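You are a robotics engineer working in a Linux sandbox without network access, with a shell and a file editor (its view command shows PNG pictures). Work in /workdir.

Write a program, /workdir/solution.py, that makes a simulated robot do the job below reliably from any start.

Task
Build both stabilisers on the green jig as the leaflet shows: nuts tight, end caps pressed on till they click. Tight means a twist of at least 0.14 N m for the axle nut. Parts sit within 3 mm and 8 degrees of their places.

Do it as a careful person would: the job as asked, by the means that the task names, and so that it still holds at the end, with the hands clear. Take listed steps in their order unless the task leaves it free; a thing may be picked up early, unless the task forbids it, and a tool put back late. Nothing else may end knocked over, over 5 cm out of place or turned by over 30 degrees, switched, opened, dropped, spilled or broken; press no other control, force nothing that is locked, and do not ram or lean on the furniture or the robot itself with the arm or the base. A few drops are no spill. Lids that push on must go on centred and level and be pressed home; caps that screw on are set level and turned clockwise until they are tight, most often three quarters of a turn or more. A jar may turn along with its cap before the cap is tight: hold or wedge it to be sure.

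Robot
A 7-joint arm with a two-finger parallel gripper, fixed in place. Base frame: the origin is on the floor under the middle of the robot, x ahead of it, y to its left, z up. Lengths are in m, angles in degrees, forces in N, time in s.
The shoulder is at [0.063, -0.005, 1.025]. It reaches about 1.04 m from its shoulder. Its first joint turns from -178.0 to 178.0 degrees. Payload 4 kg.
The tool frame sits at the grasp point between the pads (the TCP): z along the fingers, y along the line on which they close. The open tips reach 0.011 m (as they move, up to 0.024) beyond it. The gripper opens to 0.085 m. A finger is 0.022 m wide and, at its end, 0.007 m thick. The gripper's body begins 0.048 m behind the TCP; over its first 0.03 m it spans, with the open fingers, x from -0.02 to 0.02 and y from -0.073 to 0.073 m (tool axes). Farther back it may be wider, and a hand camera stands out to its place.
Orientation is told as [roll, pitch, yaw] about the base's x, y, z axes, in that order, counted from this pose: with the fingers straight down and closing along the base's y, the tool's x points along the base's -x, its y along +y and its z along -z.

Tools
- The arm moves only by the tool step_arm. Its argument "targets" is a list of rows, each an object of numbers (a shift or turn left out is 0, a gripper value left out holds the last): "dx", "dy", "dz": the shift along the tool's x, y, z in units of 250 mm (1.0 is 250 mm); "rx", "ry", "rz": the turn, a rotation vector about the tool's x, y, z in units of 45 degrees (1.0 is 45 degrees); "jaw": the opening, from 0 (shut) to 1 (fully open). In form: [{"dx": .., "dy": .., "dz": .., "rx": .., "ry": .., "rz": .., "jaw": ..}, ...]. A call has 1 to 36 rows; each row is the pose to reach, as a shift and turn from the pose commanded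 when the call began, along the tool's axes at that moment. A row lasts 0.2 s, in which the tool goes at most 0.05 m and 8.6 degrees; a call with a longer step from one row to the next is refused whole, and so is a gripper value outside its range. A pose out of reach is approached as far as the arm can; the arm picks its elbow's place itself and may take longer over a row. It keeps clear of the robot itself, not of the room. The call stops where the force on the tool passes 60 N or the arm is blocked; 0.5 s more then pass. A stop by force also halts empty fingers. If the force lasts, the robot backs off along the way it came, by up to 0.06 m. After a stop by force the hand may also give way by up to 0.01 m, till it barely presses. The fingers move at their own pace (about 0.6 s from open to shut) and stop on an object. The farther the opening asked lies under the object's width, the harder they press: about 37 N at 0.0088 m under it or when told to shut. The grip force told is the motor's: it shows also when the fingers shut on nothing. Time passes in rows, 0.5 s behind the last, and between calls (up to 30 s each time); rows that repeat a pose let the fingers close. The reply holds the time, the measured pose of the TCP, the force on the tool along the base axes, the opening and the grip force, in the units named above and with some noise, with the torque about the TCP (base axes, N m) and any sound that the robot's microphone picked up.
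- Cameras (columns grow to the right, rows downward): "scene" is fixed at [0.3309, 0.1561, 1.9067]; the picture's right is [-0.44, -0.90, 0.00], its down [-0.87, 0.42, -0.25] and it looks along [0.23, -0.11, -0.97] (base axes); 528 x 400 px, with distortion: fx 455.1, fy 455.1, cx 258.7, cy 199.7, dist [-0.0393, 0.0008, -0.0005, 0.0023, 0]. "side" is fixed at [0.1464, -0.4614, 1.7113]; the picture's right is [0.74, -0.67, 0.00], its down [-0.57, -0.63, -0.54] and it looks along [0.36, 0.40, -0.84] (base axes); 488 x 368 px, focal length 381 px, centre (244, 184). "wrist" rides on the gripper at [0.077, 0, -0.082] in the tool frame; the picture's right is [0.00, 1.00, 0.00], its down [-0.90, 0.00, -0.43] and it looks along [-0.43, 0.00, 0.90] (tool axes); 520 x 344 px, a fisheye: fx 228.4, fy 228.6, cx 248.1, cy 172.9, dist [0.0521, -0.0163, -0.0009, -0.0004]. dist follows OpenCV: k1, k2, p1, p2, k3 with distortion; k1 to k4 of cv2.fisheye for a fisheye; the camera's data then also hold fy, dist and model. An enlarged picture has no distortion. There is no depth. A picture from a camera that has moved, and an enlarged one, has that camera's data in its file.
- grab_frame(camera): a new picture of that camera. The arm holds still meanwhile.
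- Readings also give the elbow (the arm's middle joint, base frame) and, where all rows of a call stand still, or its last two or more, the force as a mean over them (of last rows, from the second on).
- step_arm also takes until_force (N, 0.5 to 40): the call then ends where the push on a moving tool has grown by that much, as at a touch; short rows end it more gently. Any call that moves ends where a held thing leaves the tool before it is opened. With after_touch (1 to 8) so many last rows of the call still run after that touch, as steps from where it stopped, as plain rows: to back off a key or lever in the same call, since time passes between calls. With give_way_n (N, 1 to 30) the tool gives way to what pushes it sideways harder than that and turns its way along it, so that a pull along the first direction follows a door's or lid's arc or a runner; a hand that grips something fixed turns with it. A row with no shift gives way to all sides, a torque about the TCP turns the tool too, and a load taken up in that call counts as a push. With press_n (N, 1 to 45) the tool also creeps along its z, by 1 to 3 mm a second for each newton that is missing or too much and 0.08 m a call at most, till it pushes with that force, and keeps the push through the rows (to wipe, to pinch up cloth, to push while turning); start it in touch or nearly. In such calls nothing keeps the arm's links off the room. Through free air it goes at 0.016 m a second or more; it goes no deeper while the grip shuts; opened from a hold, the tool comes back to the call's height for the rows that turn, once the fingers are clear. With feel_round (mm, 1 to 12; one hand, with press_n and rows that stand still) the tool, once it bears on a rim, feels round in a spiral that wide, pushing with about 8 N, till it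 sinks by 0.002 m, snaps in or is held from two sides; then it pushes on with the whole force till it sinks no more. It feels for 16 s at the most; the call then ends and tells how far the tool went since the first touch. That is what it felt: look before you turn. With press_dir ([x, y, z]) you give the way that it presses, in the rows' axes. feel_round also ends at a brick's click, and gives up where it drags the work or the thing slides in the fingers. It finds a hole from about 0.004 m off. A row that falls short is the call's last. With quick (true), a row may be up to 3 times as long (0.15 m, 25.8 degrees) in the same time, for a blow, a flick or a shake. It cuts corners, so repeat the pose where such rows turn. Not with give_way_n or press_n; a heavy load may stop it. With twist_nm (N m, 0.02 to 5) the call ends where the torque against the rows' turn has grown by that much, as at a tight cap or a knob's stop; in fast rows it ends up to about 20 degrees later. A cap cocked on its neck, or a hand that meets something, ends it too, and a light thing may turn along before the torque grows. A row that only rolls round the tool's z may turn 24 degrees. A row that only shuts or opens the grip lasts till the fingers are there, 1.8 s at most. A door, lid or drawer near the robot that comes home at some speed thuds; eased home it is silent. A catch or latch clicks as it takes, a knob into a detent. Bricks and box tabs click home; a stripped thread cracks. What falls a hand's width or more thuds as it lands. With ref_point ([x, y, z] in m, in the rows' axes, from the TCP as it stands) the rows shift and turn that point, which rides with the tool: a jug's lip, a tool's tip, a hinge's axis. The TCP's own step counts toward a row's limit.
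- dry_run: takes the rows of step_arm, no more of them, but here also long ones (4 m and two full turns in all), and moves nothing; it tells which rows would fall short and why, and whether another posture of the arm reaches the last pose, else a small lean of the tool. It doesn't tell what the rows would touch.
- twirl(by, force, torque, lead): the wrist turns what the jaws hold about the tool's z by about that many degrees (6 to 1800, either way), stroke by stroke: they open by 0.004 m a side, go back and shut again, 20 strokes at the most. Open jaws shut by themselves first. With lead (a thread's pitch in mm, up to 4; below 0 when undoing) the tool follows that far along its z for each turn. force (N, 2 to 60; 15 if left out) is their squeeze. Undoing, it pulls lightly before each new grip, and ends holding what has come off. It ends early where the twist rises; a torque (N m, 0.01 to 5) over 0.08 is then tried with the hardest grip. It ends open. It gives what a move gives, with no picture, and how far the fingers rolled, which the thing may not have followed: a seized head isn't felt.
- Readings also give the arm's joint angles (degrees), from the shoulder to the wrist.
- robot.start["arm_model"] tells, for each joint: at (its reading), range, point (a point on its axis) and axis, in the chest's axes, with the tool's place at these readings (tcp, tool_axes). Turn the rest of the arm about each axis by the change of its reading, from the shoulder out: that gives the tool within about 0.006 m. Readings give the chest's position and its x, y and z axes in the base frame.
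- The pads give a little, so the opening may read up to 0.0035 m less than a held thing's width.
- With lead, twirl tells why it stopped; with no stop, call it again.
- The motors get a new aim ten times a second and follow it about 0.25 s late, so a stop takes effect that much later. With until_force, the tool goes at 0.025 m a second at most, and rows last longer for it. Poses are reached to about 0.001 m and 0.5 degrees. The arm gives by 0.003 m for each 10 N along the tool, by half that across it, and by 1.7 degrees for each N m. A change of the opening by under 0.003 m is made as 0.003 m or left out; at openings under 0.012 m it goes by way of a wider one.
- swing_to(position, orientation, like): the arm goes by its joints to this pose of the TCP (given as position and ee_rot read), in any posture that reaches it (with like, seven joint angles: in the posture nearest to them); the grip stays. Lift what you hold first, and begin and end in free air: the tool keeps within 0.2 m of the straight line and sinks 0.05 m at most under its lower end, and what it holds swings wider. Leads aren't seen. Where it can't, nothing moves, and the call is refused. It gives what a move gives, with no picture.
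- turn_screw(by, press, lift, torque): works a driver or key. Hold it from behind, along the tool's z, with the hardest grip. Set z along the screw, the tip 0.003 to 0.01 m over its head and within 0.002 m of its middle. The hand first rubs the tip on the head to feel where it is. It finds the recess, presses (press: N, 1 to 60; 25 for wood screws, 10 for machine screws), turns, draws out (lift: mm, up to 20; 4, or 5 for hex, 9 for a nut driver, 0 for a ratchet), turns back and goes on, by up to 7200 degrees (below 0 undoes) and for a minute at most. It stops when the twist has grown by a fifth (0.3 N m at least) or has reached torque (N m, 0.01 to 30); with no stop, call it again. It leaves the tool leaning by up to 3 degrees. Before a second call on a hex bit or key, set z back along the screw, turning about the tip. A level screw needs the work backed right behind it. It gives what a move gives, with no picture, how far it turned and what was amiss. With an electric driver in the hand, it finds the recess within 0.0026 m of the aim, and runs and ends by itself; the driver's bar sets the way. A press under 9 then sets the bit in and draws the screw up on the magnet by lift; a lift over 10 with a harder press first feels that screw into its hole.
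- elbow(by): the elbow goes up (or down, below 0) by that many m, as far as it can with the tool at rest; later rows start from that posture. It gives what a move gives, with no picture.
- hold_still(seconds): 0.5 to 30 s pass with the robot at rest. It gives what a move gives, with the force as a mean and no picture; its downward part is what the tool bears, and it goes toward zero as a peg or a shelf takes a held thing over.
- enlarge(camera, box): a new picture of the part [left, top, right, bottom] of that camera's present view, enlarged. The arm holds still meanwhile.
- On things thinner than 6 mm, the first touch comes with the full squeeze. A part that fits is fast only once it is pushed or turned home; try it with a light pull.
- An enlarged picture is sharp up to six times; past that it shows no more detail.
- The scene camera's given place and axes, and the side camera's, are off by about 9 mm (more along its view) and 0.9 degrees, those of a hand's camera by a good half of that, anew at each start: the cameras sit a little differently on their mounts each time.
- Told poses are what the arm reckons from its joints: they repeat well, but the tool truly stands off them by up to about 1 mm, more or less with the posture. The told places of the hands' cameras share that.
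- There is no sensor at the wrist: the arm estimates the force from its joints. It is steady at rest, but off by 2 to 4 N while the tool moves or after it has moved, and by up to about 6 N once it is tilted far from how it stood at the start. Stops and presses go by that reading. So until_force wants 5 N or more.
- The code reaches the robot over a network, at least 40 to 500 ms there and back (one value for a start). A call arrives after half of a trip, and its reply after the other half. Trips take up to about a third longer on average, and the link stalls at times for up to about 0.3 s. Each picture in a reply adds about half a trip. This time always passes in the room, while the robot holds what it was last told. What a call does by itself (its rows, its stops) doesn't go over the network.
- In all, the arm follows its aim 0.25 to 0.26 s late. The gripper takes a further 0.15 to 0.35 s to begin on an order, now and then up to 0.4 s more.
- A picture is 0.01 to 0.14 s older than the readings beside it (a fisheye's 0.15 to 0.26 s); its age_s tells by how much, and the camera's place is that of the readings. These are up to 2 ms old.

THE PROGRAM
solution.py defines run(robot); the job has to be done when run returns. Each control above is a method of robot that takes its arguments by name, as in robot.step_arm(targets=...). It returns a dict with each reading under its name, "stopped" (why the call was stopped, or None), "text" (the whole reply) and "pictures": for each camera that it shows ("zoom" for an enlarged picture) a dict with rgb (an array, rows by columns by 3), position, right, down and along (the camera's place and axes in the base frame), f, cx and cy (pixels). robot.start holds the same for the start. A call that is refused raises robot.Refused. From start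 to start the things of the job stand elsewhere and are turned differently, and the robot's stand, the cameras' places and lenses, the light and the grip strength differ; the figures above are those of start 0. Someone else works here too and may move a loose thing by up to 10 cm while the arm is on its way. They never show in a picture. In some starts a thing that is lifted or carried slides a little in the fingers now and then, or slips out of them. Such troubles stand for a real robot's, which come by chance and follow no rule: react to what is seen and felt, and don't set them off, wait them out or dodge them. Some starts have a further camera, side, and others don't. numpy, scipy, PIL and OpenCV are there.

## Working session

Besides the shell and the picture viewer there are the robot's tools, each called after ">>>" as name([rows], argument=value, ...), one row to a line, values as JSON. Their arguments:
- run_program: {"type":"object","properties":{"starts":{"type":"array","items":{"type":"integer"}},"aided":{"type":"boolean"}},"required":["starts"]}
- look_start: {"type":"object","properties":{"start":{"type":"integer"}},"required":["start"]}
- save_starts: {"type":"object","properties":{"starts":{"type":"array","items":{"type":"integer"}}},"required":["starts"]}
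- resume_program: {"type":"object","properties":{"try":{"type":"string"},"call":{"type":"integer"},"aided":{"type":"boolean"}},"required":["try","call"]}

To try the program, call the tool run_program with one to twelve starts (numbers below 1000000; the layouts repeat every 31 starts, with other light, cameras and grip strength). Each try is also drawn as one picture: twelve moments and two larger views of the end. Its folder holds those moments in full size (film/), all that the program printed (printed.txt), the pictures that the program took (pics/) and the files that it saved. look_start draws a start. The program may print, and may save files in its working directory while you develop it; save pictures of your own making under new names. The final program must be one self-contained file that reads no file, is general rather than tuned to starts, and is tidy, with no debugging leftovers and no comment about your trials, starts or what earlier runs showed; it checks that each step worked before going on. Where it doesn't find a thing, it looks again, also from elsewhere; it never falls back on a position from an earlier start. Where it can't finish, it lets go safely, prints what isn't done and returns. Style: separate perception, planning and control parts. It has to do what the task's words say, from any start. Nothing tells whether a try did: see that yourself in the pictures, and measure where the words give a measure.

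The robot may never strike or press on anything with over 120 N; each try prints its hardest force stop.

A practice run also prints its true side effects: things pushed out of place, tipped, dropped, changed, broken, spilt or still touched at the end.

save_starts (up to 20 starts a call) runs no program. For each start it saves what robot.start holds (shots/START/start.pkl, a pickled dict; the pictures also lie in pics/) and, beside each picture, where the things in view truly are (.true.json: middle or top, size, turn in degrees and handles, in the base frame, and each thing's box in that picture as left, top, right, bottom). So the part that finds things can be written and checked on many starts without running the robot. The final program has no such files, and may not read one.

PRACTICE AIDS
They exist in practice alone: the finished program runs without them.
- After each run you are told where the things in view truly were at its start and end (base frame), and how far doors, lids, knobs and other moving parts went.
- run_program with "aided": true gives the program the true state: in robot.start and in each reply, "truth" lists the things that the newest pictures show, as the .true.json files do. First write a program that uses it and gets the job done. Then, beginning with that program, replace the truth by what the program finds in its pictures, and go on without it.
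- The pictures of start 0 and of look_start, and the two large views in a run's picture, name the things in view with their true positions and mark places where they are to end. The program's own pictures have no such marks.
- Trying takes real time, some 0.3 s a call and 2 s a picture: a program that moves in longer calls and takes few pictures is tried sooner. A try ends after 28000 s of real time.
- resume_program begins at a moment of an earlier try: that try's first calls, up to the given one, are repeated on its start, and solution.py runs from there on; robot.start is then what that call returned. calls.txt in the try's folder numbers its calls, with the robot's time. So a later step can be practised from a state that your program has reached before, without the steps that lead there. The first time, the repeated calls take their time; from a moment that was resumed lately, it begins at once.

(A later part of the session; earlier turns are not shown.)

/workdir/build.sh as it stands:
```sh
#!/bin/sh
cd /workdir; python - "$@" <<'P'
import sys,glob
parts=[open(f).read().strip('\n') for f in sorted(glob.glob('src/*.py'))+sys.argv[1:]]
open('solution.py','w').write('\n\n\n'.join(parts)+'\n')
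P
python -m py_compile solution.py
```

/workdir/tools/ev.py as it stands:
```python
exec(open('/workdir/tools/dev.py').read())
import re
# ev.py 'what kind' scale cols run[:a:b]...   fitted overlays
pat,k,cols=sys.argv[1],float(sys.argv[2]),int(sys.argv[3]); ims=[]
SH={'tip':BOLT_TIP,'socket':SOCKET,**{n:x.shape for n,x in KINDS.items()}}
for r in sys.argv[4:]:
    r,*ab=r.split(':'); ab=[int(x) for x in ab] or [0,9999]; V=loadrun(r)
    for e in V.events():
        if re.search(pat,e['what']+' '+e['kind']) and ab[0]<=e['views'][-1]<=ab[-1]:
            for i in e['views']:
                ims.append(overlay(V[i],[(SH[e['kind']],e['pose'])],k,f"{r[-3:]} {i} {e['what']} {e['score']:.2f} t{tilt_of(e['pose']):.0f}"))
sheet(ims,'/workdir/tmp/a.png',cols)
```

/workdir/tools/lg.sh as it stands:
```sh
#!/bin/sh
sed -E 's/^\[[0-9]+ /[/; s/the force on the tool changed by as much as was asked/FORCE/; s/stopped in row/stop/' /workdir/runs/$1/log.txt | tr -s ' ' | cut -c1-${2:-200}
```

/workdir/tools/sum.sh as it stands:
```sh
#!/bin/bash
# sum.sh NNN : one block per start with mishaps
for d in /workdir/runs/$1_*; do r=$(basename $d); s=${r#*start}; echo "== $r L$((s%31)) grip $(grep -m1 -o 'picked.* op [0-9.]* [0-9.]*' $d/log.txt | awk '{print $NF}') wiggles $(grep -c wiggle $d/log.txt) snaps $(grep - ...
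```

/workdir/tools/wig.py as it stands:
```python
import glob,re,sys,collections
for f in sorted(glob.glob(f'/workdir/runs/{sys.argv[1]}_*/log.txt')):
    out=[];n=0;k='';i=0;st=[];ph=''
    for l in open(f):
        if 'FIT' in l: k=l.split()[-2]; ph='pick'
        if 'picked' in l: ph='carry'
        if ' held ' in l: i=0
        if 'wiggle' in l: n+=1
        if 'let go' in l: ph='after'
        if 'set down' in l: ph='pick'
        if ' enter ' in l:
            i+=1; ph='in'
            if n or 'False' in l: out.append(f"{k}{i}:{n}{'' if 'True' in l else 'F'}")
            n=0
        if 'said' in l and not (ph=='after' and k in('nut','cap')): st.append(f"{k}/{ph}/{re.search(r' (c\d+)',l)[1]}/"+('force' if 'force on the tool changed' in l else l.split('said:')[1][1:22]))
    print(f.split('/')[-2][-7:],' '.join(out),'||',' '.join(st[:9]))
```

>>> resume_program(try="025_start107", call=134)

```text
start 107: the program ran to its end; ended at 301 s after 30 calls; force stops 0; side effects: none; picture: runs/026_start107/film.png
truly, at the start (base frame, m): stabiliser jig middle [0.456, 0.555, 0.818], turned -45.0 degrees; axle bolt middle [0.045, 0.607, 0.784], turned 106.0 degrees; brass bush middle [0.117, 0.733, 0.771], turned -51.0 degrees; stabiliser wheel middle [-0.005, 0.734, 0.768], turned -56.0 degrees; wide washer middle [0.188, 0.724, 0.762], turned -51.0 degrees; wide washer middle [0.149, 0.693, 0.762], turned -51.0 degrees; spacer middle [0.248, 0.708, 0.749], turned -51.0 degrees; cranked bracket middle [0.216, 0.625, 0.796], turned -51.0 degrees; axle bolt middle [0.583, 0.202, 0.796], turned 73.0 degrees; brass bush middle [0.617, 0.225, 0.771], turned -45.0 degrees; stabiliser wheel middle [0.679, 0.163, 0.77], turned -45.0 degrees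; wide washer middle [0.615, 0.297, 0.762], turned -45.0 degrees; wide washer middle [0.58, 0.262, 0.762], turned -45.0 degrees; spacer middle [0.563, 0.123, 0.746], turned -133.0 degrees; cranked bracket middle [0.519, 0.335, 0.796], turned -45.0 degrees; axle nut middle [0.109, 0.559, 0.745], turned 19.0 degrees
truly, at the end (base frame, m): stabiliser jig middle [0.456, 0.555, 0.818], turned -45.0 degrees; axle bolt middle [0.372, 0.572, 0.807], turned 75.0 degrees; brass bush middle [0.372, 0.572, 0.79], turned -28.0 degrees; stabiliser wheel middle [-0.005, 0.734, 0.768], turned -56.0 degrees; wide washer middle [0.188, 0.724, 0.762], turned -51.0 degrees; wide washer middle [0.149, 0.693, 0.762], turned -51.0 degrees; spacer middle [0.248, 0.708, 0.749], turned -51.0 degrees; cranked bracket middle [0.216, 0.625, 0.796], turned -51.0 degrees; axle bolt middle [0.474, 0.471, 0.807], turned 135.0 degrees; brass bush middle [0.617, 0.225, 0.771], turned -45.0 degrees; stabiliser wheel middle [0.679, 0.163, 0.77], turned -45.0 degrees; wide washer middle [0.615, 0.297, 0.762], turned -45.0 degrees; wide washer middle [0.58, 0.262, 0.762], turned -45.0 degrees; spacer middle [0.563, 0.123, 0.746], turned -133.0 degrees; cranked bracket middle [0.519, 0.335, 0.796], turned -45.0 degrees; axle nut middle [0.109, 0.559, 0.745], turned 19.0 degrees
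Trying again: the bush is stuck above its seat.
```

```bash
cd /workdir && r=$(ls runs | tail -1); echo $r; tools/lg.sh $r | head -50
```

```text
026_start107
[t251 c0 v-1] FIT bush left
[t254 c3 v0] tip 0.26 [ 1. -0.9]
[t254 c3 v0] onbolt bush 0.21 [ 1.4 -1. 37.5 0.8 -0.2 -0. ]
[t254 c3 v0] MISHAP the bush is stuck above its seat
[t254 c3 v0] FIT bush left
[t265 c9 v2] pinpoint bush 0.84/t27@-72,-38 z 86.47 [-1.4 1.7 -0.9]
[t279 c15 v2] picked lean -30.00 [-13.5 -0. 40.7] op 13.60 35.90 [ 59.2 53.9 -6. 44.4 5.5 79.1 -14.7]
[t283 c18 v3] held bush 0.71 [ 0.1 0.7 -0.7 0.7 -0.4 0.4]
[t283 c18 v3] tip 0.38 [ 0.6 -0.6]
[t290 c22 v3] enter True [ 0.3 -0.4 -4.1] [-0.4 1. -2.3]
[t293 c23 v3] let go at [-71.5 -47.9 22.3] tilt 0.09 [ 1.9 2.2 -0.9]
[t300 c28 v4] tip 0.47 [ 0.6 -0.8]
[t300 c28 v4] onbolt bush 0.72 [ 0.4 0.4 2.9 -0.4 0.3 -0. ]
[t300 c28 v4] END
```

```bash
cd /workdir && ./build.sh exp/devhead.py && cp solution.py tmp/sol027.py
```

```text
(no output)
```

>>> run_program(starts=[124,126,128,130,132,134,137,140,141,143,169,170])

```text
start 124: the program ran to its end; ended at 1387 s after 565 calls; force stops 0; side effects: none; picture: runs/027_start124/film.png
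truly, at the start (base frame, m): stabiliser jig middle [0.665, 0.07, 0.818], turned -90.0 degrees; axle bolt middle [0.612, 0.305, 0.796], turned -22.0 degrees; brass bush middle [0.553, 0.413, 0.771], turned -93.0 degrees; stabiliser wheel middle [0.554, 0.526, 0.77], turned -173.0 degrees; wide washer middle [0.6, 0.358, 0.762], turned -93.0 degrees; wide washer middle [0.55, 0.361, 0.762], turned -93.0 degrees; spacer middle [0.426, 0.255, 0.746], turned 11.0 degrees; cranked bracket middle [0.554, 0.266, 0.796], turned -93.0 degrees; axle bolt middle [0.437, -0.128, 0.784], turned 107.0 degrees; brass bush middle [0.547, -0.271, 0.771], turned -90.0 degrees; stabiliser wheel middle [0.488, -0.437, 0.769], turned 63.0 degrees; wide washer middle [0.597, -0.22, 0.762], turned -90.0 degrees; wide washer middle [0.547, -0.219, 0.762], turned -90.0 degrees; spacer middle [0.559, -0.168, 0.758], turned -86.0 degrees; cranked bracket middle [0.557, -0.124, 0.796], turned -90.0 degrees; axle nut middle [0.469, 0.2, 0.745], turned 56.0 degrees
truly, at the end (base frame, m): stabiliser jig middle [0.665, 0.07, 0.818], turned -90.0 degrees; axle bolt middle [0.618, 0.142, 0.807], turned -94.0 degrees; brass bush middle [0.618, 0.143, 0.79], turned -117.0 degrees; stabiliser wheel middle [0.618, 0.142, 0.79], turned 145.0 degrees; wide washer middle [0.618, 0.142, 0.811], turned -101.0 degrees; wide washer middle [0.618, 0.143, 0.829], turned -87.0 degrees; cranked bracket middle [0.686, 0.143, 0.856], turned -90.0 degrees; axle bolt middle [0.618, -0.002, 0.807], turned 145.0 degrees; brass bush middle [0.618, -0.002, 0.79], turned -65.0 degrees; stabiliser wheel middle [0.618, -0.002, 0.79], turned 152.0 degrees; wide washer middle [0.618, -0.002, 0.829], turned -74.0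 degrees; cranked bracket middle [0.686, -0.002, 0.856], turned -91.0 degrees; axle nut middle [0.618, 0.142, 0.835], turned -50.0 degrees; end cap middle [0.618, 0.142, 0.852], turned 169.0 degrees; axle nut middle [0.618, -0.002, 0.835], turned -171.0 degrees; end cap middle [0.618, -0.002, 0.852], turned 71.0 degrees
Both stabilisers are built.

start 126: the program ran to its end; ended at 1480 s after 613 calls; force stops 0; side effects: none; picture: runs/027_start126/film.png
truly, at the start (base frame, m): stabiliser jig middle [0.35, 0.449, 0.818], turned -45.0 degrees; axle bolt middle [0.194, 0.346, 0.784], turned -164.0 degrees; brass bush middle [0.02, 0.61, 0.771], turned -45.0 degrees; stabiliser wheel middle [-0.115, 0.735, 0.766], turned -104.0 degrees; wide washer middle [0.092, 0.608, 0.762], turned -45.0 degrees; wide washer middle [0.057, 0.573, 0.762], turned -45.0 degrees; spacer middle [-0.112, 0.553, 0.746], turned 78.0 degrees; cranked bracket middle [0.13, 0.512, 0.796], turned -45.0 degrees; axle bolt middle [0.303, 0.242, 0.784], turned 80.0 degrees; brass bush middle [0.527, 0.13, 0.771], turned -43.0 degrees; stabiliser wheel middle [0.635, -0.018, 0.767], turned -14.0 degrees; wide washer middle [0.523, 0.202, 0.762], turned -43.0 degrees; wide washer middle [0.489, 0.165, 0.762], turned -43.0 degrees; spacer middle [0.467, 0.221, 0.758], turned -131.0 degrees; cranked bracket middle [0.425, 0.236, 0.796], turned -43.0 degrees; axle nut middle [0.035, 0.448, 0.745], turned -65.0 degrees
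truly, at the end (base frame, m): stabiliser jig middle [0.35, 0.449, 0.818], turned -45.0 degrees; axle bolt middle [0.266, 0.467, 0.807], turned 130.0 degrees; brass bush middle [0.266, 0.466, 0.79], turned -78.0 degrees; stabiliser wheel middle [0.266, 0.466, 0.79], turned -126.0 degrees; wide washer middle [0.266, 0.467, 0.829], turned -50.0 degrees; spacer middle [0.266, 0.467, 0.818], turned 139.0 degrees; cranked bracket middle [0.314, 0.514, 0.856], turned -45.0 degrees; axle bolt middle [0.368, 0.365, 0.807], turned 70.0 degrees; brass bush middle [0.368, 0.365, 0.79], turned -12.0 degrees; stabiliser wheel middle [0.367, 0.364, 0.79], turned 70.0 degrees; wide washer middle [0.367, 0.365, 0.811], turned -24.0 degrees; wide washer middle [0.368, 0.365, 0.829], turned -23.0 degrees; spacer middle [0.368, 0.365, 0.818], turned -38.0 degrees; cranked bracket middle [0.416, 0.413, 0.856], turned -45.0 degrees; axle nut middle [0.266, 0.467, 0.835], turned -74.0 degrees; end cap middle [0.266, 0.467, 0.851], turned 24.0 degrees
Trying again: the wheel slipped out of the fingers.
Trying again: the wheel is not on the jig.
Trying again: the wheel slipped out of the fingers.
Trying again: the wheel is not on the jig.
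Both stabilisers are built.

start 128: the program ran to its end; ended at 922 s after 514 calls; force stops 0; side effects: none; picture: runs/027_start128/film.png
truly, at the start (base frame, m): stabiliser jig middle [0.491, 0.52, 0.818], turned -45.0 degrees; axle bolt middle [0.286, 0.419, 0.784], turned -89.0 degrees; brass bush middle [0.162, 0.669, 0.771], turned -45.0 degrees; stabiliser wheel middle [0.081, 0.761, 0.77], turned -71.0 degrees; wide washer middle [0.235, 0.668, 0.762], turned -45.0 degrees; wide washer middle [0.199, 0.632, 0.762], turned -45.0 degrees; spacer middle [0.217, 0.458, 0.746], turned 103.0 degrees; cranked bracket middle [0.273, 0.572, 0.796], turned -45.0 degrees; axle bolt middle [0.618, 0.283, 0.796], turned 136.0 degrees; brass bush middle [0.666, 0.195, 0.771], turned -42.0 degrees; stabiliser wheel middle [0.72, 0.095, 0.77], turned 47.0 degrees; wide washer middle [0.661, 0.267, 0.762], turned -42.0 degrees; wide washer middle [0.627, 0.23, 0.762], turned -42.0 degrees; spacer middle [0.339, 0.356, 0.746], turned -157.0 degrees; cranked bracket middle [0.563, 0.3, 0.796], turned -42.0 degrees; axle nut middle [0.202, 0.729, 0.757], turned 155.0 degrees
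truly, at the end (base frame, m): stabiliser jig middle [0.491, 0.52, 0.818], turned -45.0 degrees; axle bolt middle [0.407, 0.537, 0.807], turned -45.0 degrees; brass bush middle [0.407, 0.538, 0.79], turned -72.0 degrees; stabiliser wheel middle [0.407, 0.537, 0.79], turned -86.0 degrees; wide washer middle [0.407, 0.537, 0.811], turned -29.0 degrees; wide washer middle [0.199, 0.632, 0.762], turned -45.0 degrees; spacer middle [0.217, 0.458, 0.746], turned 103.0 degrees; cranked bracket middle [0.273, 0.572, 0.796], turned -45.0 degrees; axle bolt middle [0.506, 0.44, 0.808], turned -165.0 degrees; brass bush middle [0.507, 0.439, 0.792], turned 21.0 degrees; stabiliser wheel middle [0.507, 0.439, 0.791], turned 81.0 degrees; wide washer middle [0.661, 0.291, 0.759], turned -29.0 degrees; wide washer middle [0.632, 0.246, 0.762], turned -43.0 degrees; spacer middle [0.339, 0.356, 0.746], turned -157.0 degrees; cranked bracket middle [0.543, 0.345, 0.774], turned -27.0 degrees; axle nut middle [0.202, 0.729, 0.757], turned 155.0 degrees
Trying again: the bush is stuck above its seat.
Trying again: the fingers missed the washer.
Trying again: the fingers missed the washer.
Trying again: the fingers missed the washer.
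Trying again: the fingers missed the washer.
Trying again: the fingers missed the washer.
Trying again: the fingers missed the washer.
Trying again: the fingers missed the washer.
Trying again: the fingers missed the washer.
Trying again: the fingers missed the washer.
Trying again: the fingers missed the washer.
Trying again: the fingers missed the washer.
Trying again: the fingers missed the washer.
Stopped, because too many tries went wrong.
Not done: right washer, left spacer, right spacer, left bracket, right bracket, left washer, right washer, left nut, right nut, left cap, right cap

start 130: the program ran to its end; ended at 1479 s after 571 calls; force stops 0; side effects: none; picture: runs/027_start130/film.png
truly, at the start (base frame, m): stabiliser jig middle [0.715, 0.12, 0.818], turned -90.0 degrees; axle bolt middle [0.527, 0.215, 0.784], turned 165.0 degrees; brass bush middle [0.595, 0.467, 0.771], turned -90.0 degrees; stabiliser wheel middle [0.639, 0.641, 0.767], turned 82.0 degrees; wide washer middle [0.645, 0.415, 0.762], turned -90.0 degrees; wide washer middle [0.595, 0.415, 0.762], turned -90.0 degrees; spacer middle [0.796, 0.363, 0.746], turned 165.0 degrees; cranked bracket middle [0.604, 0.32, 0.796], turned -90.0 degrees; axle bolt middle [0.488, -0.113, 0.784], turned 134.0 degrees; brass bush middle [0.613, -0.231, 0.771], turned -86.0 degrees; stabiliser wheel middle [0.598, -0.407, 0.767], turned 5.0 degrees; wide washer middle [0.66, -0.176, 0.762], turned -86.0 degrees; wide washer middle [0.61, -0.179, 0.762], turned -86.0 degrees; spacer middle [0.544, 0.171, 0.746], turned -171.0 degrees; cranked bracket middle [0.612, -0.084, 0.796], turned -86.0 degrees; axle nut middle [0.661, 0.361, 0.757], turned -32.0 degrees
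truly, at the end (base frame, m): stabiliser jig middle [0.715, 0.12, 0.818], turned -90.0 degrees; axle bolt middle [0.668, 0.192, 0.807], turned 145.0 degrees; brass bush middle [0.668, 0.192, 0.79], turned -115.0 degrees; stabiliser wheel middle [0.668, 0.192, 0.79], turned 111.0 degrees; wide washer middle [0.668, 0.192, 0.829], turned -100.0 degrees; cranked bracket middle [0.736, 0.192, 0.856], turned -90.0 degrees; axle bolt middle [0.668, 0.048, 0.807], turned 145.0 degrees; brass bush middle [0.668, 0.049, 0.79], turned -71.0 degrees; stabiliser wheel middle [0.667, 0.048, 0.79], turned 82.0 degrees; wide washer middle [0.668, 0.049, 0.811], turned -77.0 degrees; wide washer middle [0.668, 0.049, 0.829], turned -65.0 degrees; cranked bracket middle [0.736, 0.048, 0.856], turned -91.0 degrees; axle nut middle [0.668, 0.192, 0.835], turned -121.0 degrees; end cap middle [0.668, 0.192, 0.851], turned 145.0 degrees; axle nut middle [0.668, 0.048, 0.835], turned -1.0 degrees; end cap middle [0.668, 0.048, 0.851], turned -52.0 degrees
Trying again: the cap is no longer where it was seen.
Both stabilisers are built.

start 132: the program ran to its end; ended at 1249 s after 576 calls; force stops 0; side effects: none; picture: runs/027_start132/film.png
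truly, at the start (base frame, m): stabiliser jig middle [0.615, 0.12, 0.818], turned -90.0 degrees; axle bolt middle [0.456, 0.235, 0.784], turned -52.0 degrees; brass bush middle [0.482, 0.457, 0.771], turned -88.0 degrees; stabiliser wheel middle [0.441, 0.613, 0.77], turned 120.0 degrees; wide washer middle [0.534, 0.407, 0.762], turned -88.0 degrees; wide washer middle [0.484, 0.405, 0.762], turned -88.0 degrees; spacer middle [0.55, 0.476, 0.758], turned 40.0 degrees; cranked bracket middle [0.496, 0.31, 0.796], turned -88.0 degrees; axle bolt middle [0.39, -0.196, 0.784], turned -9.0 degrees; brass bush middle [0.509, -0.226, 0.771], turned -88.0 degrees; stabiliser wheel middle [0.481, -0.4, 0.767], turned 43.0 degrees; wide washer middle [0.557, -0.173, 0.762], turned -88.0 degrees; wide washer middle [0.507, -0.174, 0.762], turned -88.0 degrees; spacer middle [0.397, -0.248, 0.746], turned 14.0 degrees; cranked bracket middle [0.514, -0.079, 0.796], turned -88.0 degrees; axle nut middle [0.41, 0.491, 0.757], turned -27.0 degrees
truly, at the end (base frame, m): stabiliser jig middle [0.615, 0.12, 0.818], turned -90.0 degrees; axle bolt middle [0.568, 0.192, 0.807], turned -34.0 degrees; brass bush middle [0.568, 0.192, 0.79], turned -123.0 degrees; stabiliser wheel middle [0.568, 0.193, 0.79], turned 96.0 degrees; wide washer middle [0.568, 0.192, 0.811], turned -97.0 degrees; wide washer middle [0.568, 0.193, 0.829], turned -94.0 degrees; spacer middle [0.568, 0.193, 0.818], turned -7.0 degrees; cranked bracket middle [0.636, 0.193, 0.856], turned -90.0 degrees; axle bolt middle [0.568, 0.048, 0.807], turned 25.0 degrees; brass bush middle [0.568, 0.049, 0.79], turned -64.0 degrees; stabiliser wheel middle [0.568, 0.049, 0.79], turned 129.0 degrees; wide washer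 middle [0.568, 0.049, 0.829], turned -65.0 degrees; spacer middle [0.568, 0.049, 0.818], turned 27.0 degrees; cranked bracket middle [0.636, 0.048, 0.856], turned -91.0 degrees; axle nut middle [0.568, 0.192, 0.835], turned -115.0 degrees; end cap middle [0.568, 0.192, 0.852], turned 143.0 degrees
Trying again: the fingers missed the cap.
Both stabilisers are built.

start 134: the program ran to its end; ended at 1392 s after 636 calls; force stops 0; side effects: none; picture: runs/027_start134/film.png
truly, at the start (base frame, m): stabiliser jig middle [0.491, 0.449, 0.818], turned -45.0 degrees; axle bolt middle [0.187, 0.436, 0.784], turned -33.0 degrees; brass bush middle [0.161, 0.61, 0.771], turned -45.0 degrees; stabiliser wheel middle [0.122, 0.707, 0.77], turned -119.0 degrees; wide washer middle [0.233, 0.608, 0.762], turned -45.0 degrees; wide washer middle [0.198, 0.573, 0.762], turned -45.0 degrees; spacer middle [-0.015, 0.628, 0.746], turned 93.0 degrees; cranked bracket middle [0.272, 0.512, 0.796], turned -45.0 degrees; axle bolt middle [0.68, 0.16, 0.796], turned -44.0 degrees; brass bush middle [0.65, 0.126, 0.771], turned -44.0 degrees; stabiliser wheel middle [0.741, 0.02, 0.77], turned -61.0 degrees; wide washer middle [0.648, 0.199, 0.762], turned -44.0 degrees; wide washer middle [0.613, 0.163, 0.762], turned -44.0 degrees; spacer middle [0.568, 0.074, 0.749], turned -43.0 degrees; cranked bracket middle [0.551, 0.236, 0.796], turned -44.0 degrees; axle nut middle [0.1, 0.573, 0.757], turned 142.0 degrees
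truly, at the end (base frame, m): stabiliser jig middle [0.491, 0.449, 0.818], turned -45.0 degrees; axle bolt middle [0.407, 0.467, 0.807], turned -49.0 degrees; brass bush middle [0.407, 0.467, 0.79], turned -76.0 degrees; stabiliser wheel middle [0.407, 0.467, 0.79], turned -159.0 degrees; wide washer middle [0.407, 0.467, 0.811], turned -56.0 degrees; wide washer middle [0.407, 0.467, 0.829], turned -60.0 degrees; spacer middle [0.407, 0.467, 0.818], turned 82.0 degrees; cranked bracket middle [0.455, 0.515, 0.856], turned -45.0 degrees; axle bolt middle [0.509, 0.365, 0.807], turned 10.0 degrees; brass bush middle [0.509, 0.365, 0.79], turned -35.0 degrees; stabiliser wheel middle [0.509, 0.365, 0.79], turned -30.0 degrees; wide washer middle [0.509, 0.365, 0.811], turned -22.0 degrees; wide washer middle [0.509, 0.365, 0.829], turned -27.0 degrees; spacer middle [0.509, 0.365, 0.818], turned -68.0 degrees; cranked bracket middle [0.557, 0.412, 0.856], turned -46.0 degrees; axle nut middle [0.407, 0.467, 0.835], turned -8.0 degrees
Trying again: the fingers missed the cap.
Both stabilisers are built.

start 137: the program ran to its end; ended at 2784 s after 1241 calls; force stops 0; side effects: none; picture: runs/027_start137/film.png
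truly, at the start (base frame, m): stabiliser jig middle [0.456, 0.484, 0.818], turned -45.0 degrees; axle bolt middle [0.028, 0.549, 0.747], turned -78.0 degrees; brass bush middle [0.124, 0.651, 0.771], turned -48.0 degrees; stabiliser wheel middle [-0.009, 0.75, 0.769], turned 68.0 degrees; wide washer middle [0.196, 0.647, 0.762], turned -48.0 degrees; wide washer middle [0.159, 0.613, 0.762], turned -48.0 degrees; spacer middle [0.277, 0.414, 0.746], turned 176.0 degrees; cranked bracket middle [0.229, 0.549, 0.796], turned -48.0 degrees; axle bolt middle [0.414, 0.335, 0.784], turned 70.0 degrees; brass bush middle [0.617, 0.154, 0.771], turned -45.0 degrees; stabiliser wheel middle [0.614, 0.02, 0.768], turned 61.0 degrees; wide washer middle [0.615, 0.226, 0.762], turned -45.0 degrees; wide washer middle [0.58, 0.191, 0.762], turned -45.0 degrees; spacer middle [0.472, 0.147, 0.746], turned -14.0 degrees; cranked bracket middle [0.519, 0.264, 0.796], turned -45.0 degrees; axle nut middle [0.071, 0.501, 0.745], turned 153.0 degrees
truly, at the end (base frame, m): stabiliser jig middle [0.456, 0.484, 0.818], turned -45.0 degrees; axle bolt middle [0.627, 0.371, 0.749], turned 169.0 degrees; brass bush middle [0.151, 0.636, 0.771], turned -49.0 degrees; stabiliser wheel middle [0.019, 0.739, 0.768], turned 68.0 degrees; wide washer middle [0.222, 0.638, 0.759], turned -28.0 degrees; wide washer middle [0.186, 0.596, 0.762], turned -48.0 degrees; spacer middle [0.277, 0.414, 0.746], turned 176.0 degrees; cranked bracket middle [0.262, 0.528, 0.796], turned -52.0 degrees; axle bolt middle [0.372, 0.502, 0.807], turned 74.0 degrees; brass bush middle [0.617, 0.154, 0.771], turned -45.0 degrees; stabiliser wheel middle [0.614, 0.02, 0.768], turned 61.0 degrees; wide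 washer middle [0.615, 0.226, 0.762], turned -45.0 degrees; wide washer middle [0.58, 0.191, 0.762], turned -45.0 degrees; spacer middle [0.472, 0.147, 0.746], turned -14.0 degrees; cranked bracket middle [0.519, 0.264, 0.796], turned -45.0 degrees; axle nut middle [0.071, 0.501, 0.745], turned 153.0 degrees
Trying again: the bolt slipped out of the fingers.
Trying again: the bolt is not on the jig.
Trying again: the fingers missed the bolt.
Trying again: the fingers missed the bolt.
Trying again: the fingers missed the bolt.
Trying again: the fingers missed the bolt.
Trying again: the bolt could not be stood upright.
Trying again: the bolt could not be stood upright.
Trying again: the bolt slipped out of the fingers.
Trying again: the bolt could not be stood upright.
Trying again: the bolt could not be stood upright.
Trying again: the bolt could not be stood upright.
Trying again: the bolt could not be stood upright.
Trying again: the bolt could not be stood upright.
Trying again: the bolt could not be stood upright.
Trying again: the bolt could not be stood upright.
Trying again: the bolt could not be stood upright.
Trying again: the bolt could not be stood upright.
Trying again: the bolt could not be stood upright.
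Stopped, because too many tries went wrong.
Not done: right bolt, left bush, right bush, left wheel, right wheel, left washer, right washer, left spacer, right spacer, left bracket, right bracket, left washer, right washer, left nut, right nut, left cap, right cap

start 140: the program ran to its end; ended at 1381 s after 573 calls; force stops 0; side effects: none; picture: runs/027_start140/film.png
truly, at the start (base frame, m): stabiliser jig middle [0.456, 0.484, 0.818], turned -45.0 degrees; axle bolt middle [0.047, 0.63, 0.796], turned -159.0 degrees; brass bush middle [0.103, 0.654, 0.771], turned -50.0 degrees; stabiliser wheel middle [0.004, 0.776, 0.77], turned 91.0 degrees; wide washer middle [0.175, 0.646, 0.762], turned -50.0 degrees; wide washer middle [0.137, 0.614, 0.762], turned -50.0 degrees; spacer middle [0.27, 0.427, 0.746], turned 21.0 degrees; cranked bracket middle [0.205, 0.547, 0.796], turned -50.0 degrees; axle bolt middle [0.354, 0.269, 0.784], turned 136.0 degrees; brass bush middle [0.62, 0.163, 0.771], turned -44.0 degrees; stabiliser wheel middle [0.692, 0.032, 0.77], turned -117.0 degrees; wide washer middle [0.618, 0.235, 0.762], turned -44.0 degrees; wide washer middle [0.583, 0.199, 0.762], turned -44.0 degrees; spacer middle [0.52, 0.125, 0.746], turned -54.0 degrees; cranked bracket middle [0.521, 0.271, 0.796], turned -44.0 degrees; axle nut middle [0.312, 0.693, 0.745], turned -88.0 degrees
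truly, at the end (base frame, m): stabiliser jig middle [0.456, 0.484, 0.818], turned -45.0 degrees; axle bolt middle [0.372, 0.502, 0.807], turned -169.0 degrees; brass bush middle [0.372, 0.502, 0.79], turned -69.0 degrees; stabiliser wheel middle [0.373, 0.502, 0.79], turned -26.0 degrees; wide washer middle [0.372, 0.502, 0.811], turned -56.0 degrees; wide washer middle [0.372, 0.502, 0.829], turned -52.0 degrees; spacer middle [0.372, 0.502, 0.818], turned 11.0 degrees; cranked bracket middle [0.419, 0.55, 0.856], turned -44.0 degrees; axle bolt middle [0.474, 0.4, 0.807], turned 131.0 degrees; brass bush middle [0.473, 0.4, 0.79], turned -26.0 degrees; stabiliser wheel middle [0.474, 0.4, 0.79], turned -85.0 degrees; wide washer middle [0.474, 0.401, 0.829], turned -48.0 degrees; spacer middle [0.474, 0.4, 0.818], turned -56.0 degrees; cranked bracket middle [0.521, 0.449, 0.856], turned -45.0 degrees; axle nut middle [0.372, 0.502, 0.835], turned -127.0 degrees; end cap middle [0.372, 0.502, 0.852], turned 15.0 degrees
Both stabilisers are built.

start 141: the program ran to its end; ended at 1389 s after 613 calls; force stops 0; side effects: none; picture: runs/027_start141/film.png
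truly, at the start (base frame, m): stabiliser jig middle [0.615, 0.07, 0.818], turned -90.0 degrees; axle bolt middle [0.44, 0.091, 0.784], turned -101.0 degrees; brass bush middle [0.495, 0.417, 0.771], turned -90.0 degrees; stabiliser wheel middle [0.521, 0.577, 0.77], turned 51.0 degrees; wide washer middle [0.545, 0.365, 0.762], turned -90.0 degrees; wide washer middle [0.495, 0.365, 0.762], turned -90.0 degrees; spacer middle [0.683, 0.331, 0.746], turned 88.0 degrees; cranked bracket middle [0.504, 0.27, 0.796], turned -90.0 degrees; axle bolt middle [0.388, -0.201, 0.784], turned -31.0 degrees; brass bush middle [0.495, -0.277, 0.771], turned -90.0 degrees; stabiliser wheel middle [0.495, -0.365, 0.77], turned -90.0 degrees; wide washer middle [0.545, -0.225, 0.762], turned -90.0 degrees; wide washer middle [0.495, -0.225, 0.762], turned -90.0 degrees; spacer middle [0.377, -0.339, 0.746], turned -158.0 degrees; cranked bracket middle [0.504, -0.13, 0.796], turned -90.0 degrees; axle nut middle [0.413, 0.203, 0.745], turned 12.0 degrees
truly, at the end (base frame, m): stabiliser jig middle [0.615, 0.07, 0.818], turned -90.0 degrees; axle bolt middle [0.568, 0.142, 0.807], turned -94.0 degrees; brass bush middle [0.568, 0.142, 0.79], turned -129.0 degrees; stabiliser wheel middle [0.568, 0.141, 0.79], turned 5.0 degrees; wide washer middle [0.568, 0.142, 0.811], turned -15.0 degrees; wide washer middle [0.568, 0.142, 0.829], turned -84.0 degrees; spacer middle [0.568, 0.142, 0.818], turned 71.0 degrees; cranked bracket middle [0.636, 0.143, 0.856], turned -89.0 degrees; axle bolt middle [0.568, -0.002, 0.807], turned -35.0 degrees; brass bush middle [0.568, -0.002, 0.79], turned -39.0 degrees; stabiliser wheel middle [0.568, -0.002, 0.79], turned -45.0 degrees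; wide washer middle [0.568, -0.002, 0.829], turned -92.0 degrees; cranked bracket middle [0.636, -0.001, 0.856], turned -90.0 degrees; axle nut middle [0.568, 0.142, 0.835], turned -56.0 degrees; end cap middle [0.568, 0.142, 0.851], turned 74.0 degrees; axle nut middle [0.568, -0.002, 0.835], turned -117.0 degrees
Trying again: the wheel slipped out of the fingers.
Trying again: the wheel is not on the jig.
Both stabilisers are built.

start 143: the program ran to its end; ended at 1303 s after 603 calls; force stops 0; side effects: none; picture: runs/027_start143/film.png
truly, at the start (base frame, m): stabiliser jig middle [0.421, 0.52, 0.818], turned -45.0 degrees; axle bolt middle [-0.011, 0.648, 0.784], turned 18.0 degrees; brass bush middle [0.091, 0.68, 0.771], turned -45.0 degrees; stabiliser wheel middle [0.031, 0.823, 0.77], turned -138.0 degrees; wide washer middle [0.163, 0.679, 0.762], turned -45.0 degrees; wide washer middle [0.127, 0.643, 0.762], turned -45.0 degrees; spacer middle [0.282, 0.785, 0.746], turned 125.0 degrees; cranked bracket middle [0.201, 0.583, 0.796], turned -45.0 degrees; axle bolt middle [0.458, 0.13, 0.784], turned -111.0 degrees; brass bush middle [0.593, 0.196, 0.771], turned -45.0 degrees; stabiliser wheel middle [0.655, 0.134, 0.77], turned -45.0 degrees; wide washer middle [0.591, 0.268, 0.762], turned -45.0 degrees; wide washer middle [0.556, 0.233, 0.762], turned -45.0 degrees; spacer middle [0.309, 0.384, 0.746], turned -5.0 degrees; cranked bracket middle [0.494, 0.306, 0.796], turned -45.0 degrees; axle nut middle [-0.08, 0.765, 0.745], turned -21.0 degrees
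truly, at the end (base frame, m): stabiliser jig middle [0.421, 0.52, 0.818], turned -45.0 degrees; axle bolt middle [0.337, 0.537, 0.807], turned -50.0 degrees; brass bush middle [0.336, 0.537, 0.79], turned -75.0 degrees; stabiliser wheel middle [0.336, 0.537, 0.79], turned 134.0 degrees; wide washer middle [0.337, 0.538, 0.811], turned -50.0 degrees; wide washer middle [0.336, 0.538, 0.829], turned -29.0 degrees; spacer middle [0.336, 0.537, 0.818], turned 95.0 degrees; cranked bracket middle [0.384, 0.585, 0.856], turned -46.0 degrees; axle bolt middle [0.438, 0.436, 0.807], turned -110.0 degrees; brass bush middle [0.438, 0.436, 0.79], turned 16.0 degrees; stabiliser wheel middle [0.438, 0.435, 0.79], turned -14.0 degrees; wide washer middle [0.439, 0.435, 0.829], turned -50.0 degrees; spacer middle [0.439, 0.435, 0.818], turned -25.0 degrees; cranked bracket middle [0.487, 0.483, 0.856], turned -45.0 degrees; axle nut middle [0.337, 0.537, 0.835], turned -141.0 degrees; end cap middle [0.337, 0.537, 0.851], turned 115.0 degrees
Trying again: the bracket slipped out of the fingers.
Trying again: the nut slipped out of the fingers.
Trying again: the nut is not on the jig.
Both stabilisers are built.

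start 169: the program ran to its end; ended at 1374 s after 628 calls; force stops 0; side effects: none; picture: runs/027_start169/film.png
truly, at the start (base frame, m): stabiliser jig middle [0.456, 0.555, 0.818], turned -45.0 degrees; axle bolt middle [0.045, 0.607, 0.784], turned 106.0 degrees; brass bush middle [0.117, 0.733, 0.771], turned -51.0 degrees; stabiliser wheel middle [-0.005, 0.734, 0.768], turned -56.0 degrees; wide washer middle [0.188, 0.724, 0.762], turned -51.0 degrees; wide washer middle [0.149, 0.693, 0.762], turned -51.0 degrees; spacer middle [0.248, 0.708, 0.749], turned -51.0 degrees; cranked bracket middle [0.216, 0.625, 0.796], turned -51.0 degrees; axle bolt middle [0.583, 0.202, 0.796], turned 73.0 degrees; brass bush middle [0.617, 0.225, 0.771], turned -45.0 degrees; stabiliser wheel middle [0.679, 0.163, 0.77], turned -45.0 degrees; wide washer middle [0.615, 0.297, 0.762], turned -45.0 degrees; wide washer middle [0.58, 0.262, 0.762], turned -45.0 degrees; spacer middle [0.563, 0.123, 0.746], turned -133.0 degrees; cranked bracket middle [0.519, 0.335, 0.796], turned -45.0 degrees; axle nut middle [0.109, 0.559, 0.745], turned 19.0 degrees
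truly, at the end (base frame, m): stabiliser jig middle [0.456, 0.555, 0.818], turned -45.0 degrees; axle bolt middle [0.372, 0.573, 0.807], turned 70.0 degrees; brass bush middle [0.372, 0.572, 0.79], turned -69.0 degrees; stabiliser wheel middle [0.372, 0.572, 0.79], turned -91.0 degrees; wide washer middle [0.372, 0.573, 0.811], turned -64.0 degrees; wide washer middle [0.371, 0.573, 0.829], turned -52.0 degrees; spacer middle [0.473, 0.471, 0.818], turned 82.0 degrees; cranked bracket middle [0.42, 0.62, 0.856], turned -46.0 degrees; axle bolt middle [0.474, 0.471, 0.807], turned 130.0 degrees; brass bush middle [0.474, 0.471, 0.79], turned 10.0 degrees; stabiliser wheel middle [0.473, 0.471, 0.79], turned -14.0 degrees; wide washer middle [0.474, 0.471, 0.829], turned -41.0 degrees; spacer middle [0.371, 0.573, 0.818], turned -124.0 degrees; cranked bracket middle [0.522, 0.519, 0.856], turned -45.0 degrees; axle nut middle [0.372, 0.573, 0.835], turned -14.0 degrees; end cap middle [0.372, 0.573, 0.851], turned 86.0 degrees
Trying again: the spacer slipped out of the fingers.
Both stabilisers are built.

start 170: the program ran to its end; ended at 1453 s after 671 calls; force stops 0; side effects: none; picture: runs/027_start170/film.png
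truly, at the start (base frame, m): stabiliser jig middle [0.456, 0.484, 0.818], turned -45.0 degrees; axle bolt middle [0.168, 0.783, 0.77], turned 62.0 degrees; brass bush middle [0.129, 0.636, 0.771], turned -46.0 degrees; stabiliser wheel middle [0.017, 0.784, 0.766], turned 38.0 degrees; wide washer middle [0.201, 0.634, 0.762], turned -46.0 degrees; wide washer middle [0.165, 0.599, 0.762], turned -46.0 degrees; spacer middle [0.15, 0.446, 0.746], turned -22.0 degrees; cranked bracket middle [0.238, 0.537, 0.796], turned -46.0 degrees; axle bolt middle [0.451, 0.126, 0.784], turned 22.0 degrees; brass bush middle [0.619, 0.161, 0.771], turned -42.0 degrees; stabiliser wheel middle [0.684, 0.102, 0.77], turned -42.0 degrees; wide washer middle [0.613, 0.233, 0.762], turned -42.0 degrees; wide washer middle [0.58, 0.195, 0.762], turned -42.0 degrees; spacer middle [0.56, 0.081, 0.749], turned -42.0 degrees; cranked bracket middle [0.515, 0.266, 0.796], turned -42.0 degrees; axle nut middle [0.274, 0.335, 0.745], turned -71.0 degrees
truly, at the end (base frame, m): stabiliser jig middle [0.456, 0.484, 0.818], turned -45.0 degrees; axle bolt middle [0.372, 0.502, 0.807], turned -49.0 degrees; brass bush middle [0.372, 0.502, 0.79], turned -86.0 degrees; stabiliser wheel middle [0.371, 0.502, 0.79], turned 18.0 degrees; wide washer middle [0.372, 0.503, 0.811], turned -58.0 degrees; wide washer middle [0.372, 0.503, 0.829], turned -31.0 degrees; spacer middle [0.372, 0.503, 0.818], turned -43.0 degrees; cranked bracket middle [0.419, 0.551, 0.856], turned -45.0 degrees; axle bolt middle [0.474, 0.4, 0.807], turned 71.0 degrees; brass bush middle [0.474, 0.401, 0.79], turned -5.0 degrees; stabiliser wheel middle [0.474, 0.4, 0.79], turned -13.0 degrees; wide washer middle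 [0.474, 0.4, 0.829], turned -26.0 degrees; cranked bracket middle [0.521, 0.449, 0.856], turned -44.0 degrees; axle nut middle [0.372, 0.502, 0.835], turned -129.0 degrees; end cap middle [0.372, 0.502, 0.851], turned -35.0 degrees; axle nut middle [0.474, 0.4, 0.835], turned 172.0 degrees
Both stabilisers are built.
```

```bash
cd /workdir; tools/sum.sh 027; python tools/wig.py 027 | sed -E 's# nut/in/c[0-9]+/force##g'
```

```text
== 027_start124 L0 grip 22.50 wiggles 1 snaps 2 stagings 0 [3166 t1387 c565 v101] END

== 027_start126 L2 grip 31.80 wiggles 6 snaps 2 stagings 0 [3393 t1480 c613 v112] END
[c171 v44] wheel slipped;[c174 v45] wheel is not on the jig;[c190 v49] wheel slipped;[c193 v50] wheel is not on the jig;
== 027_start128 L4 grip 20.60 wiggles 5 snaps 0 stagings 0 [1726 t922 c514 v119] END
[c160 v41] bush is stuck above its seat;[c287 v59] fingers missed the washer;[c303 v63] fingers missed the washer;[c320 v67] fingers missed the washer;[c342 v73] fingers missed the washer;[c364 v79] fingers missed the washer;[c386 v85] fingers missed the washer;[c408 v91] fingers missed the washer;[c430 v97] fingers missed the washer;[c447 v101] fingers missed the washer;[c469 v107] fingers missed the washer;[c491 v113] fingers missed the washer;[c513 v119] fingers missed the washer;[c513 v119] GIVEUP too many tries went wrong;
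== 027_start130 L6 grip 32.60 wiggles 0 snaps 2 stagings 0 [3271 t1479 c571 v105] END
[c533 v98] cap is no longer where it was seen;
== 027_start132 L8 grip 28.10 wiggles 0 snaps 2 stagings 0 [3031 t1249 c576 v105] END
[c505 v93] fingers missed the cap;
== 027_start134 L10 grip 23.80 wiggles 0 snaps 2 stagings 3 [3188 t1392 c636 v114] END
[c599 v107] fingers missed the cap;
== 027_start137 L13 grip 31.80 wiggles 0 snaps 0 stagings 49 [4474 t2784 c1241 v282] END
[c90 v30] bolt slipped;[c93 v31] bolt is not on the jig;[c139 v49] fingers missed the bolt;[c157 v53] fingers missed the bolt;[c173 v57] fingers missed the bolt;[c190 v61] fingers missed the bolt;[c281 v81] bolt could not be stood upright;[c393 v104] bolt could not be stood upright;[c405 v106] bolt slipped;[c516 v138] bolt could not be stood upright;[c597 v154] bolt could not be stood upright;[c677 v170] bolt could not be stood upright;[c758 v186] bolt could not be stood upright;[c838 v202] bolt could not be stood upright;
== 027_start140 L16 grip 21.90 wiggles 0 snaps 2 stagings 0 [3114 t1381 c573 v102] END

== 027_start141 L17 grip 26.00 wiggles 0 snaps 2 stagings 0 [3257 t1388 c613 v120] END
[c168 v43] wheel slipped;[c171 v44] wheel is not on the jig;
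== 027_start143 L19 grip 44.00 wiggles 2 snaps 2 stagings 0 [3163 t1303 c603 v111] END
[c326 v68] bracket slipped;[c488 v93] nut slipped;[c491 v94] nut is not on the jig;
== 027_start169 L14 grip 33.00 wiggles 2 snaps 2 stagings 2 [3214 t1374 c628 v114] END
[c294 v63] spacer slipped;
== 027_start170 L15 grip 21.30 wiggles 4 snaps 2 stagings 4 [3327 t1454 c671 v119] END

tart124 bolt1:1 || spacer/in/c305/force
tart126 bolt1:1 wheel2:5 || wheel/carry/c171/stopped in row 4: the wheel/carry/c190/stopped in row 4: the
tart128 wheel2:5 || bush/in/c153/force bush/in/c154/force
tart130  ||
tart132  ||
tart134  || spacer/in/c278/force spacer/pick/c303/out of reach, approac cap/pick/c536/out of reach, approac
tart137  || bolt/carry/c90/stopped in row 15: th bolt/pick/c135/force bolt/pick/c136/force bolt/pick/c153/force bolt/pick/c154/force bolt/pick/c187/force bolt/carry/c211/out of reach, approac bolt/carry/c213/force bolt/carry/c365/out of reach, approac
tart140  || washer/in/c230/force
tart141  || wheel/carry/c168/heard: thud | stopped spacer/in/c351/force
tart143 bolt1:1 wheel2:1 || bush/in/c129/force bracket/pick/c326/stopped in row 3: the nut/carry/c488/stopped in row 9: the
tart169 wheel2:2 || spacer/carry/c294/stopped in row 22: th spacer/in/c342/force spacer/in/c343/force
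tart170 bolt1:1 bolt1:1 wheel2:2 || bolt/pick/c104/out of reach, approac bush/in/c200/force washer/in/c285/force washer/in/c310/force washer/in/c311/force spacer/carry/c358/out of reach, approac spacer/in/c381/force spacer/in/c382/force
```

```bash
cd /workdir; tools/lg.sh 027_start128 150 | awk '/ c2[3-9][0-9] | c3[0-4][0-9] /' | head -48; python tools/ev.py 'pinpoint washer' 0.8 4 027_start128:54:73
```

```text
[t382 c230 v52] enter True [ 0. -0.1 -4.3] [-1. 1. -1.4]
[t390 c235 v52] wiggle dab dz -0.10 [-1.7 -0.9 7.2]
[t394 c237 v52] wiggle dab dz -0.30 [-3.3 -0.7 5.8]
[t397 c239 v52] wiggle dab dz 0.10 [-1.7 -0.6 7.2]
[t400 c241 v52] wiggle dab dz 0.10 [-3.1 -0.4 7.1]
[t404 c243 v52] wiggle dab dz -5.00 [-0.9 1.9 -0.2]
[t404 c243 v52] enter True [-0.4 1.3 -4.3] [-0.9 1.9 -0.2]
[t406 c244 v52] let go at [ 68.9 -46.2 14.1] tilt 0.46 [-4. 4.6 5.5]
[t411 c249 v53] tip 0.10 [ 3. -3.5]
[t411 c249 v53] onbolt wheel 0.82 [-0.2 1.4 2.5 -6. -4.4 -0.4]
[t411 c249 v53] FIT washer left
[t423 c255 v55] pinpoint washer 0.80@-286,-78 z -1.13 [-0.2 -0.5 -1. ]
[t435 c261 v55] picked lean 0.30 [-0.2 -0. 20.5] op 24.10 21.00 [ 77. 66.4 6.3 37.2 -5.9 77. -29.4]
[t439 c264 v56] held washer 0.71 [-0.8 0.2 0.2 -0.5 -0.2 0. ]
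[t439 c264 v56] tip 0.43 [-0.4 -0.6]
[t444 c268 v56] enter True [-0.1 -0.3 -4.1] [-0.2 -0.1 -0.1]
[t446 c269 v56] let go at [-72.1 -48.9 50.7] tilt 0.12 [-1.3 -0.6 2. ]
[t452 c274 v57] tip 0.52 [-0.5 -0.5]
[t452 c274 v57] onbolt washer 0.69 [-0.4 0.1 -0.6 -1.2 0.5 -0. ]
[t452 c274 v57] FIT washer right
[t461 c280 v59] pinpoint washer 0.80@290,-51 z -0.62 [ 0.1 11.5 -0.5]
[t477 c287 v59] MISHAP the fingers missed the washer
[t477 c287 v59] FIT washer right
[t481 c291 v61] found 2 views 2 washer 0.94@291,-102 washer 0.93@290,-51
[t494 c297 v63] pinpoint washer 0.79@290,-51 z -0.47 [ 0.5 -0.5 9.1]
[t507 c303 v63] MISHAP the fingers missed the washer
[t507 c303 v63] FIT washer right
[t511 c307 v65] found 2 views 2 washer 0.94@291,-102 washer 0.93@290,-51
[t524 c313 v67] pinpoint washer 0.79@290,-51 z -0.39 [ 0.4 -0.4 9.2]
[t543 c320 v67] MISHAP the fingers missed the washer
[t543 c320 v67] FIT washer right
[t546 c324 v69] found 2 views 2 washer 0.94@291,-102 washer 0.59@280,-48
[t558 c330 v71] pinpoint washer 0.51/t23@281,-48 z -4.14 [ 1.4 -1.3 5.8]
[t558 c330 v71] found 2 views 1 washer 0.78/t30@281,-48
[t558 c330 v71] pinpoint washer 0.79/t30@281,-48 z -3.92 [ 0.2 -0.3 0.7]
[t574 c336 v73] pinpoint washer 0.86/t30@281,-48 z -4.25 [-0.1 -0. -0.3]
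[t586 c342 v73] MISHAP the fingers missed the washer
[t586 c342 v73] FIT washer right
[t591 c346 v75] found 2 views 2 washer 0.94@292,-102 washer 0.59@279,-48
```

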